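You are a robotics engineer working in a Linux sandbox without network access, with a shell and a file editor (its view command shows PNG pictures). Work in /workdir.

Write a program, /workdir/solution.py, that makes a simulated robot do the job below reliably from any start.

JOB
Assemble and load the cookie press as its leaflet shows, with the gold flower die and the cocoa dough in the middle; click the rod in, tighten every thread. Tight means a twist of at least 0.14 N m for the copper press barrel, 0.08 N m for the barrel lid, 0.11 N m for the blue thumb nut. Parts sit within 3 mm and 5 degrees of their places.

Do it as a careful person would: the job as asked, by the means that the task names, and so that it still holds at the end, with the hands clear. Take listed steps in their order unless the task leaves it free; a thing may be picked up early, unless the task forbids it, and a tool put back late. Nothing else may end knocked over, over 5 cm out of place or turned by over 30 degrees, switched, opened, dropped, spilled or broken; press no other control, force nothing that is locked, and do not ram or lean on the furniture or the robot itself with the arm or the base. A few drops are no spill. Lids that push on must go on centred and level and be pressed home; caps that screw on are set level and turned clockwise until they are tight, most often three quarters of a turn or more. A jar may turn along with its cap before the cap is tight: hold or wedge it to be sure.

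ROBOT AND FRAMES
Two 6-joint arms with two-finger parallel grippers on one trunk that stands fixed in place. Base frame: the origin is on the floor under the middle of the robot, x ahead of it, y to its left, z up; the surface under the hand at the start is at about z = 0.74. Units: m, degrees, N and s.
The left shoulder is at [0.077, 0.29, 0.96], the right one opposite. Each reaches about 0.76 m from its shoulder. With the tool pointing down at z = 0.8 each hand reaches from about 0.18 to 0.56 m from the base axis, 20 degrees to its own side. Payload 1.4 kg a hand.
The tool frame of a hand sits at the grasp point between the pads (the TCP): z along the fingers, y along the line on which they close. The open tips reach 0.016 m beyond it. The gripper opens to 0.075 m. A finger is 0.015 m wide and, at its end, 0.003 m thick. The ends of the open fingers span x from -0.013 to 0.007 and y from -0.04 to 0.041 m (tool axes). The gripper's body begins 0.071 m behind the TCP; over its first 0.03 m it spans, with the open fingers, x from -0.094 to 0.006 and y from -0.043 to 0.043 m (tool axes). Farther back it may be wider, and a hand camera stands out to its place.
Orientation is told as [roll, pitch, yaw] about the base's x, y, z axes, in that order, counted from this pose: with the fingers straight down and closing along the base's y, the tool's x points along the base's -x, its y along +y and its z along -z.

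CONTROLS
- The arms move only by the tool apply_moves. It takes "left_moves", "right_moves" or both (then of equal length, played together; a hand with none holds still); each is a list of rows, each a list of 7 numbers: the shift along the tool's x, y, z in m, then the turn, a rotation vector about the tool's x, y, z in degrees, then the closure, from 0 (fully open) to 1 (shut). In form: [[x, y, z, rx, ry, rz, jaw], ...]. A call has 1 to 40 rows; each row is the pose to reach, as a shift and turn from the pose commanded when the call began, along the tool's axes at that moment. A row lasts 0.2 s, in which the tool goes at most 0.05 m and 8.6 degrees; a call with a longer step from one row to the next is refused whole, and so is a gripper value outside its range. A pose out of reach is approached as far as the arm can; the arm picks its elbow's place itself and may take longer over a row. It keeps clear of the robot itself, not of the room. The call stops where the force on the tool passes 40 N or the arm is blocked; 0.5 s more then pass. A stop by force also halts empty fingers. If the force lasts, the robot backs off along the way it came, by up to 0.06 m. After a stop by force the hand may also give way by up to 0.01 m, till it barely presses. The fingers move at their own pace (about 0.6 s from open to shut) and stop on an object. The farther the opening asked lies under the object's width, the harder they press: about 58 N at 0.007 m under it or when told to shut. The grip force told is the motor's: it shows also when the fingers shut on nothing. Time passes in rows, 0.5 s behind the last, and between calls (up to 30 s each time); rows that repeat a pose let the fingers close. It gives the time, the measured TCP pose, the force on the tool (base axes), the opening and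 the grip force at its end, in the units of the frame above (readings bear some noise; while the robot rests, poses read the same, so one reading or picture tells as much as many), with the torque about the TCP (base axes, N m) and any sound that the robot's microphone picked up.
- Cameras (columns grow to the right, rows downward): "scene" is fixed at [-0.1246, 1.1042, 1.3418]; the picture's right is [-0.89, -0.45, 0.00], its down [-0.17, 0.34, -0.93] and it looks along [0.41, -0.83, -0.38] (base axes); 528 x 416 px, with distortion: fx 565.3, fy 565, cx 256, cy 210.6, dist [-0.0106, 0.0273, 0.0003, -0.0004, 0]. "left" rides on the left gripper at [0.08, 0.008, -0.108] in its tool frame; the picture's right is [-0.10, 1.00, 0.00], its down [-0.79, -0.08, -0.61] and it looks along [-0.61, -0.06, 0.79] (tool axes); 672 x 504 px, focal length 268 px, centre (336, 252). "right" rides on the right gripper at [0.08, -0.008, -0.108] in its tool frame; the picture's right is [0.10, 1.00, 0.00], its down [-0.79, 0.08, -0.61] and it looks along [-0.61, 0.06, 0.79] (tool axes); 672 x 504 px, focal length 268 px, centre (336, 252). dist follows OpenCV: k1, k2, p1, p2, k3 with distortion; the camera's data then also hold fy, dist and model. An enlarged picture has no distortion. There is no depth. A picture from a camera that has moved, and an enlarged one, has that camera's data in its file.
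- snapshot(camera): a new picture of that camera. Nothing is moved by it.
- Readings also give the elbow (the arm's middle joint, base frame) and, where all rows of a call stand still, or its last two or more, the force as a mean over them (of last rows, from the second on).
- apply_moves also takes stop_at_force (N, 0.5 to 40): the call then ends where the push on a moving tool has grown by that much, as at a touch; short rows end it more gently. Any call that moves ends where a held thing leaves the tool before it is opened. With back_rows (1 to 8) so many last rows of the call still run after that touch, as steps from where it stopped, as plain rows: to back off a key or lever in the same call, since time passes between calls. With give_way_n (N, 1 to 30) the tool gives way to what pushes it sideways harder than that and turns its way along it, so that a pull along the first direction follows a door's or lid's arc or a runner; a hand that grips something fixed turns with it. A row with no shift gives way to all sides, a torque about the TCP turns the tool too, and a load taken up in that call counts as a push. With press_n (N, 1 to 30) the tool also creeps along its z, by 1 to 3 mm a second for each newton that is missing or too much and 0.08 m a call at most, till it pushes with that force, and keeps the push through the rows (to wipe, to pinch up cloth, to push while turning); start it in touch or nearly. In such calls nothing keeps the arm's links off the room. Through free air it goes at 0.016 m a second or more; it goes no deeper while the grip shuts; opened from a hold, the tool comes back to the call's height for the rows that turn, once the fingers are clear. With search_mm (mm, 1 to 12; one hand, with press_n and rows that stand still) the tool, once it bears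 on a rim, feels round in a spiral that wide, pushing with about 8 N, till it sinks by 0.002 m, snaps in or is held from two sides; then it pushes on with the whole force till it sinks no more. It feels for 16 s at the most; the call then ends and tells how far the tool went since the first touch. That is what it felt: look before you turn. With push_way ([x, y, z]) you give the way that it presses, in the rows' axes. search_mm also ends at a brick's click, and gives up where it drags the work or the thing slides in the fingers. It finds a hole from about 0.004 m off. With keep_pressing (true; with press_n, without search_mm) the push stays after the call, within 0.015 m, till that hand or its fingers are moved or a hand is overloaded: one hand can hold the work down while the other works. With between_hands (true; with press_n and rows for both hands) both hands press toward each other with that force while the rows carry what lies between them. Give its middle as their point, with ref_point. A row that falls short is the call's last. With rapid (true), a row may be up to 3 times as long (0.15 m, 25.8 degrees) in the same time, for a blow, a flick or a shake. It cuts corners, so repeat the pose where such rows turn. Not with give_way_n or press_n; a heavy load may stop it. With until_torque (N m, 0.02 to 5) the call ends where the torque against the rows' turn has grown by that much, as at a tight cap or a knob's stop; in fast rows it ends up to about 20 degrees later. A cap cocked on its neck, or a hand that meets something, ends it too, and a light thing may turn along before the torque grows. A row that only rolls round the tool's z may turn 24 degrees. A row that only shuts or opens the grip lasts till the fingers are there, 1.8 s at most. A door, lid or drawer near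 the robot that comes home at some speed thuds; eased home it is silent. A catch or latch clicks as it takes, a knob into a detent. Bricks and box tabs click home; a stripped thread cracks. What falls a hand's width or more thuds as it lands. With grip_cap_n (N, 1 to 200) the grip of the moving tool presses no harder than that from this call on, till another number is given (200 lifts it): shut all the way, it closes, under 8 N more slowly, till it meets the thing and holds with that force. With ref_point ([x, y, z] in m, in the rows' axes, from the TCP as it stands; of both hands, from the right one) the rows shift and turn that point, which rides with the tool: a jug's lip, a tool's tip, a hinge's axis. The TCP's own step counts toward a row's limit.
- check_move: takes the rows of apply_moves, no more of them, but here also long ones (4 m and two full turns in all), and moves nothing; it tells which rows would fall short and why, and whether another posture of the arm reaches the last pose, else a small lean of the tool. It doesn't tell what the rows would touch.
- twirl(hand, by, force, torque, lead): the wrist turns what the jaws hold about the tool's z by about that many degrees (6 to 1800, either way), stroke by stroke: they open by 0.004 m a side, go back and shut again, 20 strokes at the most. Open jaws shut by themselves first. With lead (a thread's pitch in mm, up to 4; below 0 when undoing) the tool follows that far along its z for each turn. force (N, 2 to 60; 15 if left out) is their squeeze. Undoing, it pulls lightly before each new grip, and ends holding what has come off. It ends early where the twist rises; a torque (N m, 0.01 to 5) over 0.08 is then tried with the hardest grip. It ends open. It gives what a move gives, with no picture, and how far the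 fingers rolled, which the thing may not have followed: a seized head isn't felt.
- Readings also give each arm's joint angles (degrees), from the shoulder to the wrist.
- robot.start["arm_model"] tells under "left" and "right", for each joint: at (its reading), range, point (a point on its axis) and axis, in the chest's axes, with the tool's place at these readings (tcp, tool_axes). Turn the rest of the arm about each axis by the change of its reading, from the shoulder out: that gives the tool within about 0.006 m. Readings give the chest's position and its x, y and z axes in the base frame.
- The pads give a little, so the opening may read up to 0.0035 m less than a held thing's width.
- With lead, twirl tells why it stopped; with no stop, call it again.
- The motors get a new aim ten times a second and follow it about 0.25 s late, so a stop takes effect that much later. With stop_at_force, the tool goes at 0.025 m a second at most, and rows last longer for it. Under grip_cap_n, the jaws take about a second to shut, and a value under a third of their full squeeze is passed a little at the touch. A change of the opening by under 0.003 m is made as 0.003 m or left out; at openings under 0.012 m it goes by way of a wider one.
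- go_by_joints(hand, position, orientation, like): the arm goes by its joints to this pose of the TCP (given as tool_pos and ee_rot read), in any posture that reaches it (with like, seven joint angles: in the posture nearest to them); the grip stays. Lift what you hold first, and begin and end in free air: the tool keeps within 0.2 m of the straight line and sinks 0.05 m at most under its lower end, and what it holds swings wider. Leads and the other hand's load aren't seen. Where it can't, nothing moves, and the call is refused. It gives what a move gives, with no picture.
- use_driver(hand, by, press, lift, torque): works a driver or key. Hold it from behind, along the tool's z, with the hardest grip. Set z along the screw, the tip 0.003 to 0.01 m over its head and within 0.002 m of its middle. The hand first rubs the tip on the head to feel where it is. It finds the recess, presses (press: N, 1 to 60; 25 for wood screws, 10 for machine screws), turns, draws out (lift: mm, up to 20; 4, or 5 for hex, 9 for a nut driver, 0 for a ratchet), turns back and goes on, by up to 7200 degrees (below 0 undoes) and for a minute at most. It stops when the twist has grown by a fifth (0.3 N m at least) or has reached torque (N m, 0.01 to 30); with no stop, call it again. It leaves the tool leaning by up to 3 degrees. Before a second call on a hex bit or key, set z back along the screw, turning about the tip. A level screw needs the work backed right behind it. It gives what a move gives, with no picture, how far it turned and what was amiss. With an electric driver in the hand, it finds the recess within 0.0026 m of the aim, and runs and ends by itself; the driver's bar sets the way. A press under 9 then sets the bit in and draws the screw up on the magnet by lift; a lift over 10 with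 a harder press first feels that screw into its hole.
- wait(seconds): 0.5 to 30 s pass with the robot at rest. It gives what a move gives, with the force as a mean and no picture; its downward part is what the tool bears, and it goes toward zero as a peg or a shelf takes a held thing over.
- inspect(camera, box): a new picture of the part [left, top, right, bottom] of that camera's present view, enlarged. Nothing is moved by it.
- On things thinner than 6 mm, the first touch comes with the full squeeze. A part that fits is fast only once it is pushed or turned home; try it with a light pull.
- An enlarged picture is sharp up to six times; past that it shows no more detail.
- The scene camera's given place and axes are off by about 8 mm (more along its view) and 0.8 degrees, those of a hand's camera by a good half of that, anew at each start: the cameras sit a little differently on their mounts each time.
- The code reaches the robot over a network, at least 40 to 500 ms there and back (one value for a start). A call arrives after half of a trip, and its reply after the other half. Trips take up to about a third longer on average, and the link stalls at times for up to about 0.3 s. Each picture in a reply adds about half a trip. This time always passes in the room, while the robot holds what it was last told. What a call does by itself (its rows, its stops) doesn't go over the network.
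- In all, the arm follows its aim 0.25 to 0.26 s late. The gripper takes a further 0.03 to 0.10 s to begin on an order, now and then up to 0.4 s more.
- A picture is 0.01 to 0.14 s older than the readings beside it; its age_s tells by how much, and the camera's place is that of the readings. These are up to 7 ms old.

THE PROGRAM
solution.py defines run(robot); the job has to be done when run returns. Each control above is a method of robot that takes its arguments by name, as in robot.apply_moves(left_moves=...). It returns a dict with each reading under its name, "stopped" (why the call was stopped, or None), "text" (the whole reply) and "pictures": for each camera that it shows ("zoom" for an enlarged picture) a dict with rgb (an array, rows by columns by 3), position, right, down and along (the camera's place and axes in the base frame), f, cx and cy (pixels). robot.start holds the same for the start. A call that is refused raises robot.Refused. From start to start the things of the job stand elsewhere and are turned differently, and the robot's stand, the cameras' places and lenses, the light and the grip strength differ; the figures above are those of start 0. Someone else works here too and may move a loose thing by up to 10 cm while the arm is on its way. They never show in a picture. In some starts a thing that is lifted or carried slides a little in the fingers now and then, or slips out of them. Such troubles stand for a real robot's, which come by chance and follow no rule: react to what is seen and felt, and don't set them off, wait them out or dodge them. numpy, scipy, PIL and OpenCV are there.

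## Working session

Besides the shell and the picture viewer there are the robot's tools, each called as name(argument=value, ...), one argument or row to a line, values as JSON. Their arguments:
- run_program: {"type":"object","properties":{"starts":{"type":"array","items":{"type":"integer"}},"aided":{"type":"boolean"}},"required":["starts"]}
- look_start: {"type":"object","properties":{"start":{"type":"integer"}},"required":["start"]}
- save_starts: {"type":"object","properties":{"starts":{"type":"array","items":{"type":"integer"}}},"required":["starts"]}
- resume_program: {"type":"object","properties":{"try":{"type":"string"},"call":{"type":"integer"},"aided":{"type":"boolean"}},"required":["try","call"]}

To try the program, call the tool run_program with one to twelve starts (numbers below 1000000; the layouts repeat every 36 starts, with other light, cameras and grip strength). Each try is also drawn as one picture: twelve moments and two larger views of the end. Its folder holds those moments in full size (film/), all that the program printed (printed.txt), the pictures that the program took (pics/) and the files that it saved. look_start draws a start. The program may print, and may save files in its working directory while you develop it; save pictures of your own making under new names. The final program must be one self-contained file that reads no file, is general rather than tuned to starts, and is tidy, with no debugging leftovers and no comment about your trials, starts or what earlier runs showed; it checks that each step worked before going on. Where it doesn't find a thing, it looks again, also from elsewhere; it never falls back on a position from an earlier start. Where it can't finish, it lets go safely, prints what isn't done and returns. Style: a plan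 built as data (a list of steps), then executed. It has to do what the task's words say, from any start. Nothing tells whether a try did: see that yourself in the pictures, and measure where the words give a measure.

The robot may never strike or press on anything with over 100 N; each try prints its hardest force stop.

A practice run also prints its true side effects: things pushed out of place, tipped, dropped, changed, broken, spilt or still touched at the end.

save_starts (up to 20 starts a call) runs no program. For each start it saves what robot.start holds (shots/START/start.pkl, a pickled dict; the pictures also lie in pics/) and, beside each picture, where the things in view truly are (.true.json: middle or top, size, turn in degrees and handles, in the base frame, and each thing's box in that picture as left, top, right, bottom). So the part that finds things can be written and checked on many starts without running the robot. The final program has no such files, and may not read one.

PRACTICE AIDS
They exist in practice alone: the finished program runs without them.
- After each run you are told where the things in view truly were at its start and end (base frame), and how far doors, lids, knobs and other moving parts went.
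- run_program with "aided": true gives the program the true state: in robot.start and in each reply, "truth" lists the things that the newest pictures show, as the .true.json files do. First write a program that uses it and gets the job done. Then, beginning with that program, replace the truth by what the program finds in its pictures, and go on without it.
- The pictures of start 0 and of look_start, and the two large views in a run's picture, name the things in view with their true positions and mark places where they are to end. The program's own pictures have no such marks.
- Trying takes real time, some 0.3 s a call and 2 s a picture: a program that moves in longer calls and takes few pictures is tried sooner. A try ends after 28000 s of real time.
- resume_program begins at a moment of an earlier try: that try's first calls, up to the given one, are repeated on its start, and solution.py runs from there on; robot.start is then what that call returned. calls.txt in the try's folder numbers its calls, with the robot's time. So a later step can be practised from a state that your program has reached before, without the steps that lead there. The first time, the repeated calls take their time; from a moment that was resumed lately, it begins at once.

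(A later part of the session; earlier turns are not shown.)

run_program(
  starts=[147,148,149,150,151,152,153,154,155,156],
)

```text
start 147: the program ran to its end; ended at 1579 s after 942 calls; force stops 0; side effects: none; picture: runs/116_start147/film.png
truly, at the start (base frame, m): cookie press foot middle [0.469, 0.137, 0.756], turned 152.0 degrees; flower die middle [0.485, 0.322, 0.763], turned -90.0 degrees; honey dough round middle [0.497, -0.088, 0.759], turned -91.0 degrees; cocoa dough round middle [0.436, -0.051, 0.759], turned -91.0 degrees; honey dough round middle [0.435, -0.122, 0.759], turned -91.0 degrees; press piston middle [0.423, 0.422, 0.753], turned -57.0 degrees; press handle middle [0.675, 0.021, 0.746], turned 65.0 degrees; copper press barrel middle [0.598, 0.19, 0.765], turned -47.0 degrees; piston rod middle [0.588, -0.041, 0.795], turned -88.0 degrees; barrel lid middle [0.37, 0.24, 0.751], turned 87.0 degrees; blue thumb nut middle [0.482, 0.036, 0.748], turned 32.0 degrees; star die middle [0.405, 0.322, 0.763], turned -90.0 degrees; dough plate middle [0.456, -0.087, 0.746], turned -91.0 degrees; die holder middle [0.485, 0.322, 0.75], turned -90.0 degrees; sugar bee middle [0.595, 0.51, 0.764], turned 0.0 degrees; ribbon die middle [0.565, 0.322, 0.763], turned -90.0 degrees
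truly, at the end (base frame, m): cookie press foot middle [0.362, 0.146, 0.756], turned 135.0 degrees; flower die middle [0.363, 0.145, 0.76], turned -121.0 degrees; honey dough round middle [0.362, 0.145, 0.833], turned -78.0 degrees; cocoa dough round middle [0.362, 0.146, 0.804], turned -78.0 degrees; press piston middle [0.363, 0.145, 0.861], turned -95.0 degrees; press handle middle [0.363, 0.146, 0.937], turned -65.0 degrees; copper press barrel middle [0.362, 0.146, 0.82], turned 62.0 degrees; piston rod middle [0.363, 0.146, 0.906], turned -66.0 degrees; barrel lid middle [0.362, 0.146, 0.876], turned 26.0 degrees; blue thumb nut middle [0.363, 0.146, 0.952], turned 12.0 degrees; star die middle [0.405, 0.322, 0.763], turned -90.0 degrees; die holder middle [0.485, 0.322, 0.75], turned -90.0 degrees; ribbon die middle [0.565, 0.322, 0.763], turned -90.0 degrees; dough plate middle [0.456, -0.087, 0.746], turned -91.0 degrees
insert honey: the left arm was stopped: stopped in row 13 (left hand): the held thing left the tool; the commanded pose is now the measured one
The cookie press is assembled and loaded.

start 148: the program ran to its end; ended at 401 s after 279 calls; force stops 0; side effects: cp dough1 broken; picture: runs/116_start148/film.png
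truly, at the start (base frame, m): cookie press foot middle [0.404, 0.074, 0.756], turned -175.0 degrees; flower die middle [0.396, 0.369, 0.763], turned -91.0 degrees; honey dough round middle [0.366, -0.102, 0.759], turned -101.0 degrees; cocoa dough round middle [0.312, -0.056, 0.759], turned -101.0 degrees; honey dough round middle [0.299, -0.126, 0.759], turned -101.0 degrees; press piston middle [0.515, 0.087, 0.753], turned -83.0 degrees; press handle middle [0.604, -0.112, 0.746], turned -19.0 degrees; copper press barrel middle [0.53, 0.21, 0.765], turned 46.0 degrees; piston rod middle [0.561, -0.018, 0.795], turned -83.0 degrees; barrel lid middle [0.312, 0.196, 0.751], turned -14.0 degrees; blue thumb nut middle [0.42, 0.178, 0.748], turned 113.0 degrees; dough plate middle [0.326, -0.094, 0.746], turned -101.0 degrees; star die middle [0.316, 0.37, 0.763], turned -91.0 degrees; die holder middle [0.396, 0.369, 0.75], turned -91.0 degrees; rod holder middle [0.561, -0.018, 0.756], turned -83.0 degrees; ribbon die middle [0.476, 0.369, 0.763], turned -91.0 degrees
truly, at the end (base frame, m): cookie press foot middle [0.373, 0.281, 0.756], turned 170.0 degrees; flower die middle [0.373, 0.282, 0.76], turned -105.0 degrees; honey dough round middle [-10.75, -0.304, -59.985], turned -40.0 degrees; cocoa dough round middle [0.312, -0.056, 0.759], turned -101.0 degrees; honey dough round middle [0.299, -0.126, 0.759], turned -101.0 degrees; press piston middle [0.515, 0.087, 0.753], turned -83.0 degrees; press handle middle [0.604, -0.112, 0.746], turned -19.0 degrees; copper press barrel middle [0.373, 0.281, 0.82], turned 85.0 degrees; piston rod middle [0.561, -0.018, 0.795], turned -83.0 degrees; barrel lid middle [0.312, 0.196, 0.751], turned -14.0 degrees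; blue thumb nut middle [0.42, 0.178, 0.748], turned 113.0 degrees; star die middle [0.316, 0.37, 0.763], turned -91.0 degrees; die holder middle [0.396, 0.369, 0.75], turned -91.0 degrees; ribbon die middle [0.476, 0.369, 0.763], turned -91.0 degrees; sugar bee middle [0.495, 0.51, 0.764], turned 0.0 degrees; sugar flower middle [0.495, 0.555, 0.762], turned 0.0 degrees
Stopped: something has broken. Not done: insert cocoa, insert honey, insert piston, insert rod, click rod, insert lid, screw lid, inspect rod, insert handle, insert nut, screw nut, leave press

start 149: the program ran to its end; ended at 1457 s after 1093 calls; force stops 0; side effects: none; picture: runs/116_start149/film.png
truly, at the start (base frame, m): cookie press foot middle [0.572, -0.137, 0.756], turned 54.0 degrees; flower die middle [0.422, 0.176, 0.763], turned -100.0 degrees; honey dough round middle [0.376, -0.182, 0.759], turned -90.0 degrees; cocoa dough round middle [0.314, -0.146, 0.759], turned -90.0 degrees; honey dough round middle [0.314, -0.218, 0.759], turned -90.0 degrees; press piston middle [0.393, 0.036, 0.753], turned -57.0 degrees; press handle middle [0.589, -0.022, 0.746], turned -66.0 degrees; copper press barrel middle [0.44, 0.325, 0.765], turned 8.0 degrees; piston rod middle [0.456, -0.044, 0.795], turned -87.0 degrees; barrel lid middle [0.229, 0.016, 0.751], turned -57.0 degrees; blue thumb nut middle [0.213, -0.199, 0.748], turned 65.0 degrees; sugar bee middle [0.495, 0.41, 0.764], turned 0.0 degrees; dough plate middle [0.335, -0.182, 0.746], turned -90.0 degrees; sugar flower middle [0.495, 0.455, 0.762], turned 0.0 degrees; star die middle [0.343, 0.19, 0.763], turned -100.0 degrees; pick holder middle [0.495, 0.545, 0.752], turned -90.0 degrees
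truly, at the end (base frame, m): cookie press foot middle [0.311, 0.347, 0.756], turned 151.0 degrees; flower die middle [0.312, 0.347, 0.76], turned -42.0 degrees; press handle middle [0.311, 0.347, 0.937], turned -51.0 degrees; copper press barrel middle [0.311, 0.347, 0.82], turned -72.0 degrees; piston rod middle [0.311, 0.347, 0.906], turned -52.0 degrees; barrel lid middle [0.311, 0.347, 0.876], turned -81.0 degrees; blue thumb nut middle [0.311, 0.347, 0.952], turned 135.0 degrees; sugar bee middle [0.495, 0.41, 0.764], turned 0.0 degrees; sugar flower middle [0.495, 0.455, 0.762], turned 0.0 degrees; star die middle [0.343, 0.19, 0.763], turned -100.0 degrees; dough plate middle [0.335, -0.182, 0.746], turned -90.0 degrees; pick holder middle [0.495, 0.545, 0.752], turned -90.0 degrees; die holder middle [0.422, 0.176, 0.75], turned -100.0 degrees; honey-topped comb cake middle [0.58, 0.486, 0.756], turned -90.0 degrees; ribbon die middle [0.501, 0.163, 0.763], turned -100.0 degrees; chocolate-topped comb cake middle [0.662, 0.486, 0.756], turned -90.0 degrees
insert cocoa: the left arm was stopped: stopped in row 3 (left hand): the held thing left the tool; the commanded pose is now the measured one
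The cookie press is assembled and loaded.

start 150: the program ran to its end; ended at 1173 s after 790 calls; force stops 0; side effects: none; picture: runs/116_start150/film.png
truly, at the start (base frame, m): cookie press foot middle [0.444, 0.049, 0.756], turned 152.0 degrees; flower die middle [0.452, 0.28, 0.763], turned -88.0 degrees; honey dough round middle [0.447, -0.124, 0.759], turned -101.0 degrees; cocoa dough round middle [0.393, -0.078, 0.759], turned -101.0 degrees; honey dough round middle [0.38, -0.148, 0.759], turned -101.0 degrees; press piston middle [0.466, 0.384, 0.753], turned -42.0 degrees; press handle middle [0.635, -0.171, 0.746], turned -93.0 degrees; copper press barrel middle [0.609, 0.049, 0.765], turned -64.0 degrees; piston rod middle [0.573, -0.053, 0.795], turned -88.0 degrees; barrel lid middle [0.552, 0.177, 0.751], turned -43.0 degrees; blue thumb nut middle [0.407, 0.2, 0.748], turned -99.0 degrees; dough plate middle [0.407, -0.117, 0.746], turned -101.0 degrees; star die middle [0.372, 0.277, 0.763], turned -88.0 degrees; die holder middle [0.452, 0.28, 0.75], turned -88.0 degrees; ribbon die middle [0.532, 0.284, 0.763], turned -88.0 degrees; rod holder middle [0.573, -0.053, 0.756], turned -88.0 degrees
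truly, at the end (base frame, m): cookie press foot middle [0.342, 0.352, 0.756], turned -115.0 degrees; flower die middle [0.343, 0.351, 0.76], turned -87.0 degrees; honey dough round middle [0.341, 0.351, 0.833], turned -42.0 degrees; press piston middle [0.342, 0.352, 0.861], turned -74.0 degrees; press handle middle [0.342, 0.352, 0.937], turned -44.0 degrees; copper press barrel middle [0.342, 0.352, 0.82], turned -62.0 degrees; piston rod middle [0.342, 0.352, 0.906], turned -46.0 degrees; barrel lid middle [0.342, 0.352, 0.876], turned -15.0 degrees; blue thumb nut middle [0.342, 0.352, 0.952], turned -67.0 degrees; star die middle [0.372, 0.277, 0.763], turned -88.0 degrees; die holder middle [0.452, 0.28, 0.75], turned -88.0 degrees; sugar bee middle [0.545, 0.46, 0.764], turned 0.0 degrees; sugar flower middle [0.545, 0.505, 0.762], turned 0.0 degrees; ribbon die middle [0.532, 0.284, 0.763], turned -88.0 degrees; sugar bee middle [0.545, 0.55, 0.764], turned 0.0 degrees; sugar flower middle [0.545, 0.595, 0.762], turned 0.0 degrees
The cookie press is assembled and loaded.

start 151: the program ran to its end; ended at 1202 s after 876 calls; force stops 0; side effects: none; picture: runs/116_start151/film.png
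truly, at the start (base frame, m): cookie press foot middle [0.458, 0.019, 0.756], turned -114.0 degrees; flower die middle [0.435, 0.272, 0.763], turned -90.0 degrees; honey dough round middle [0.397, -0.141, 0.759], turned -89.0 degrees; cocoa dough round middle [0.335, -0.107, 0.759], turned -89.0 degrees; honey dough round middle [0.336, -0.178, 0.759], turned -89.0 degrees; press piston middle [0.548, 0.385, 0.753], turned 41.0 degrees; press handle middle [0.559, -0.202, 0.746], turned -33.0 degrees; copper press barrel middle [0.446, 0.186, 0.765], turned 21.0 degrees; piston rod middle [0.57, -0.072, 0.795], turned -72.0 degrees; barrel lid middle [0.331, 0.014, 0.751], turned 71.0 degrees; blue thumb nut middle [0.338, 0.097, 0.748], turned -56.0 degrees; dough plate middle [0.356, -0.142, 0.746], turned -89.0 degrees; star die middle [0.355, 0.272, 0.763], turned -90.0 degrees; die holder middle [0.435, 0.272, 0.75], turned -90.0 degrees; ribbon die middle [0.515, 0.272, 0.763], turned -90.0 degrees; rod holder middle [0.57, -0.072, 0.756], turned -72.0 degrees
truly, at the end (base frame, m): cookie press foot middle [0.309, 0.188, 0.756], turned -145.0 degrees; flower die middle [0.309, 0.187, 0.76], turned -137.0 degrees; press piston middle [0.31, 0.188, 0.861], turned 12.0 degrees; press handle middle [0.31, 0.188, 0.937], turned 133.0 degrees; copper press barrel middle [0.309, 0.188, 0.82], turned 61.0 degrees; piston rod middle [0.31, 0.188, 0.906], turned -47.0 degrees; barrel lid middle [0.309, 0.188, 0.876], turned 99.0 degrees; blue thumb nut middle [0.31, 0.187, 0.952], turned -44.0 degrees; star die middle [0.355, 0.272, 0.763], turned -90.0 degrees; die holder middle [0.435, 0.272, 0.75], turned -90.0 degrees; sugar bee middle [0.545, 0.46, 0.764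], turned 0.0 degrees; ribbon die middle [0.515, 0.272, 0.763], turned -90.0 degrees; dough plate middle [0.356, -0.142, 0.746], turned -89.0 degrees; pick holder middle [0.545, 0.595, 0.752], turned -90.0 degrees
insert lid: the lid is not where it was
The cookie press is assembled and loaded.

start 152: the program ran to its end; ended at 1369 s after 974 calls; force stops 0; side effects: none; picture: runs/116_start152/film.png
truly, at the start (base frame, m): cookie press foot middle [0.473, 0.13, 0.756], turned 169.0 degrees; flower die middle [0.461, 0.271, 0.763], turned -76.0 degrees; honey dough round middle [0.458, -0.05, 0.759], turned -101.0 degrees; cocoa dough round middle [0.404, -0.003, 0.759], turned -101.0 degrees; honey dough round middle [0.391, -0.073, 0.759], turned -101.0 degrees; press piston middle [0.354, 0.167, 0.753], turned 146.0 degrees; press handle middle [0.578, 0.109, 0.746], turned -42.0 degrees; copper press barrel middle [0.659, 0.335, 0.765], turned -100.0 degrees; piston rod middle [0.573, 0.015, 0.795], turned -85.0 degrees; barrel lid middle [0.382, 0.377, 0.751], turned 170.0 degrees; blue thumb nut middle [0.566, -0.151, 0.748], turned 143.0 degrees; dough plate middle [0.418, -0.042, 0.746], turned -101.0 degrees; star die middle [0.383, 0.252, 0.763], turned -76.0 degrees; die holder middle [0.461, 0.271, 0.75], turned -76.0 degrees; ribbon die middle [0.539, 0.29, 0.763], turned -76.0 degrees; sugar bee middle [0.595, 0.51, 0.764], turned 0.0 degrees
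truly, at the end (base frame, m): cookie press foot middle [0.371, 0.331, 0.756], turned -88.0 degrees; flower die middle [0.37, 0.332, 0.76], turned -69.0 degrees; honey dough round middle [0.369, 0.331, 0.833], turned 45.0 degrees; cocoa dough round middle [0.369, 0.331, 0.804], turned -74.0 degrees; press piston middle [0.371, 0.331, 0.861], turned 148.0 degrees; press handle middle [0.371, 0.331, 0.937], turned 2.0 degrees; copper press barrel middle [0.371, 0.331, 0.82], turned -54.0 degrees; piston rod middle [0.371, 0.331, 0.906], turned -88.0 degrees; barrel lid middle [0.371, 0.331, 0.876], turned 151.0 degrees; blue thumb nut middle [0.371, 0.331, 0.952], turned 68.0 degrees; star die middle [0.383, 0.252, 0.763], turned -76.0 degrees; die holder middle [0.461, 0.271, 0.75], turned -76.0 degrees; ribbon die middle [0.539, 0.29, 0.763], turned -76.0 degrees; pick holder middle [0.595, 0.645, 0.752], turned -90.0 degrees
The cookie press is assembled and loaded.

start 153: the program ran to its end; ended at 1219 s after 912 calls; force stops 0; side effects: none; picture: runs/116_start153/film.png
truly, at the start (base frame, m): cookie press foot middle [0.368, 0.166, 0.756], turned -114.0 degrees; flower die middle [0.462, 0.36, 0.763], turned -58.0 degrees; honey dough round middle [0.415, -0.07, 0.759], turned -77.0 degrees; cocoa dough round middle [0.347, -0.048, 0.759], turned -77.0 degrees; honey dough round middle [0.363, -0.118, 0.759], turned -77.0 degrees; press piston middle [0.63, 0.109, 0.753], turned -19.0 degrees; press handle middle [0.563, -0.132, 0.746], turned 37.0 degrees; copper press barrel middle [0.583, 0.207, 0.765], turned 150.0 degrees; piston rod middle [0.591, -0.027, 0.795], turned -69.0 degrees; barrel lid middle [0.538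, 0.08, 0.751], turned -115.0 degrees; blue thumb nut middle [0.3, 0.26, 0.748], turned -131.0 degrees; dough plate middle [0.375, -0.079, 0.746], turned -77.0 degrees; star die middle [0.394, 0.317, 0.763], turned -58.0 degrees; die holder middle [0.462, 0.36, 0.75], turned -58.0 degrees; rod holder middle [0.591, -0.027, 0.756], turned -69.0 degrees; ribbon die middle [0.529, 0.403, 0.763], turned -58.0 degrees
truly, at the end (base frame, m): cookie press foot middle [0.34, 0.179, 0.756], turned -115.0 degrees; flower die middle [0.34, 0.179, 0.76], turned -89.0 degrees; honey dough round middle [0.338, 0.179, 0.833], turned -49.0 degrees; press piston middle [0.34, 0.179, 0.861], turned -20.0 degrees; press handle middle [0.34, 0.179, 0.937], turned -44.0 degrees; copper press barrel middle [0.34, 0.179, 0.82], turned 73.0 degrees; piston rod middle [0.34, 0.179, 0.906], turned -44.0 degrees; barrel lid middle [0.34, 0.179, 0.876], turned -103.0 degrees; blue thumb nut middle [0.34, 0.179, 0.952], turned -159.0 degrees; star die middle [0.394, 0.317, 0.763], turned -58.0 degrees; die holder middle [0.462, 0.36, 0.75], turned -58.0 degrees; ribbon die middle [0.529, 0.403, 0.763], turned -58.0 degrees; sugar bee middle [0.545, 0.51, 0.764], turned 0.0 degrees; sugar flower middle [0.545, 0.555, 0.762], turned 0.0 degrees; sugar bee middle [0.545, 0.6, 0.764], turned 0.0 degrees; sugar flower middle [0.545, 0.645, 0.762], turned 0.0 degrees
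The cookie press is assembled and loaded.

start 154: the program ran to its end; ended at 1471 s after 916 calls; force stops 0; side effects: none; picture: runs/116_start154/film.png
truly, at the start (base frame, m): cookie press foot middle [0.572, 0.155, 0.756], turned 82.0 degrees; flower die middle [0.491, 0.308, 0.763], turned -88.0 degrees; honey dough round middle [0.431, -0.045, 0.759], turned -95.0 degrees; cocoa dough round middle [0.373, -0.004, 0.759], turned -95.0 degrees; honey dough round middle [0.367, -0.075, 0.759], turned -95.0 degrees; press piston middle [0.322, 0.168, 0.753], turned -61.0 degrees; press handle middle [0.54, -0.103, 0.746], turned 147.0 degrees; copper press barrel middle [0.291, 0.332, 0.765], turned -100.0 degrees; piston rod middle [0.565, -0.013, 0.795], turned -95.0 degrees; barrel lid middle [0.411, 0.15, 0.751], turned -38.0 degrees; blue thumb nut middle [0.268, 0.029, 0.748], turned -115.0 degrees; dough plate middle [0.39, -0.041, 0.746], turned -95.0 degrees; star die middle [0.411, 0.305, 0.763], turned -88.0 degrees; die holder middle [0.491, 0.308, 0.75], turned -88.0 degrees; rod holder middle [0.565, -0.013, 0.756], turned -95.0 degrees; ribbon die middle [0.571, 0.311, 0.763], turned -88.0 degrees
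truly, at the end (base frame, m): cookie press foot middle [0.321, 0.195, 0.756], turned 64.0 degrees; flower die middle [0.321, 0.195, 0.76], turned -153.0 degrees; press piston middle [0.322, 0.195, 0.861], turned -49.0 degrees; press handle middle [0.322, 0.195, 0.937], turned 126.0 degrees; copper press barrel middle [0.321, 0.195, 0.82], turned 51.0 degrees; piston rod middle [0.322, 0.195, 0.906], turned -59.0 degrees; barrel lid middle [0.321, 0.195, 0.876], turned -69.0 degrees; blue thumb nut middle [0.322, 0.195, 0.952], turned -81.0 degrees; star die middle [0.411, 0.305, 0.763], turned -88.0 degrees; die holder middle [0.491, 0.308, 0.75], turned -88.0 degrees; ribbon die middle [0.571, 0.311, 0.763], turned -88.0 degrees; dough plate middle [0.39, -0.041, 0.746], turned -95.0 degrees
click rod: the rod did not click
click rod: the rod did not click
click rod: the rod did not click
click rod: the rod did not click
click rod: the rod did not click
click rod: the rod did not click
click rod: the rod did not click
The cookie press is assembled and loaded.

start 155: the program ran to its end; ended at 1190 s after 884 calls; force stops 0; side effects: none; picture: runs/116_start155/film.png
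truly, at the start (base frame, m): cookie press foot middle [0.304, 0.153, 0.756], turned -156.0 degrees; flower die middle [0.49, 0.291, 0.763], turned -88.0 degrees; honey dough round middle [0.424, -0.103, 0.759], turned -92.0 degrees; cocoa dough round middle [0.363, -0.065, 0.759], turned -92.0 degrees; honey dough round middle [0.361, -0.136, 0.759], turned -92.0 degrees; press piston middle [0.405, 0.209, 0.753], turned 45.0 degrees; press handle middle [0.569, -0.205, 0.746], turned 160.0 degrees; copper press barrel middle [0.59, 0.002, 0.765], turned -46.0 degrees; piston rod middle [0.528, -0.114, 0.795], turned -80.0 degrees; barrel lid middle [0.568, 0.127, 0.751], turned 45.0 degrees; blue thumb nut middle [0.443, 0.057, 0.748], turned -53.0 degrees; dough plate middle [0.383, -0.102, 0.746], turned -92.0 degrees; rod holder middle [0.528, -0.114, 0.756], turned -80.0 degrees; star die middle [0.41, 0.288, 0.763], turned -88.0 degrees; die holder middle [0.49, 0.291, 0.75], turned -88.0 degrees; ribbon die middle [0.57, 0.294, 0.763], turned -88.0 degrees
truly, at the end (base frame, m): cookie press foot middle [0.322, 0.183, 0.756], turned -157.0 degrees; flower die middle [0.322, 0.182, 0.76], turned -112.0 degrees; press piston middle [0.323, 0.182, 0.861], turned 54.0 degrees; press handle middle [0.323, 0.182, 0.937], turned -49.0 degrees; copper press barrel middle [0.322, 0.183, 0.82], turned 69.0 degrees; piston rod middle [0.323, 0.182, 0.906], turned -49.0 degrees; barrel lid middle [0.322, 0.183, 0.876], turned 35.0 degrees; blue thumb nut middle [0.323, 0.182, 0.952], turned -56.0 degrees; star die middle [0.41, 0.288, 0.763], turned -88.0 degrees; die holder middle [0.49, 0.291, 0.75], turned -88.0 degrees; sugar bee middle [0.545, 0.46, 0.764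], turned 0.0 degrees; ribbon die middle [0.57, 0.294, 0.763], turned -88.0 degrees; dough plate middle [0.383, -0.102, 0.746], turned -92.0 degrees; pick holder middle [0.545, 0.595, 0.752], turned -90.0 degrees; rod holder middle [0.525, -0.115, 0.756], turned -80.0 degrees; honey-topped comb cake middle [0.63, 0.536, 0.756], turned -90.0 degrees
The cookie press is assembled and loaded.

start 156: the program ran to its end; ended at 1534 s after 907 calls; force stops 0; side effects: none; picture: runs/116_start156/film.png
truly, at the start (base frame, m): cookie press foot middle [0.453, 0.105, 0.756], turned 10.0 degrees; flower die middle [0.471, 0.326, 0.763], turned -89.0 degrees; honey dough round middle [0.442, -0.085, 0.759], turned -90.0 degrees; cocoa dough round middle [0.381, -0.049, 0.759], turned -90.0 degrees; honey dough round middle [0.381, -0.121, 0.759], turned -90.0 degrees; press piston middle [0.478, 0.211, 0.753], turned 72.0 degrees; press handle middle [0.349, 0.063, 0.746], turned -128.0 degrees; copper press barrel middle [0.661, 0.308, 0.765], turned 62.0 degrees; piston rod middle [0.555, 0.026, 0.795], turned -78.0 degrees; barrel lid middle [0.522, 0.415, 0.751], turned 19.0 degrees; blue thumb nut middle [0.626, 0.094, 0.748], turned 4.0 degrees; dough plate middle [0.401, -0.085, 0.746], turned -90.0 degrees; star die middle [0.391, 0.324, 0.763], turned -89.0 degrees; die holder middle [0.471, 0.326, 0.75], turned -89.0 degrees; rod holder middle [0.555, 0.026, 0.756], turned -78.0 degrees; ribbon die middle [0.551, 0.328, 0.763], turned -89.0 degrees
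truly, at the end (base frame, m): cookie press foot middle [0.364, 0.231, 0.756], turned -13.0 degrees; flower die middle [0.365, 0.232, 0.76], turned -113.0 degrees; honey dough round middle [0.364, 0.231, 0.833], turned -69.0 degrees; press piston middle [0.365, 0.231, 0.861], turned 53.0 degrees; press handle middle [0.365, 0.231, 0.938], turned 43.0 degrees; copper press barrel middle [0.364, 0.231, 0.82], turned -113.0 degrees; piston rod middle [0.365, 0.231, 0.906], turned -40.0 degrees; barrel lid middle [0.364, 0.231, 0.876], turned -18.0 degrees; blue thumb nut middle [0.365, 0.231, 0.952], turned 103.0 degrees; star die middle [0.391, 0.324, 0.763], turned -89.0 degrees; die holder middle [0.471, 0.326, 0.75], turned -89.0 degrees; ribbon die middle [0.551, 0.328, 0.763], turned -89.0 degrees; dough plate middle [0.401, -0.085, 0.746], turned -90.0 degrees
The cookie press is assembled and loaded.
```

```bash
cd /workdir && cmp solution.py final_116.py && echo same && wc -l solution.py && ls runs | tail -15
```

```text
same
2622 solution.py
115_start142
115_start143
115_start144
115_start145
115_start146
116_start147
116_start148
116_start149
116_start150
116_start151
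116_start152
116_start153
116_start154
116_start155
116_start156
```

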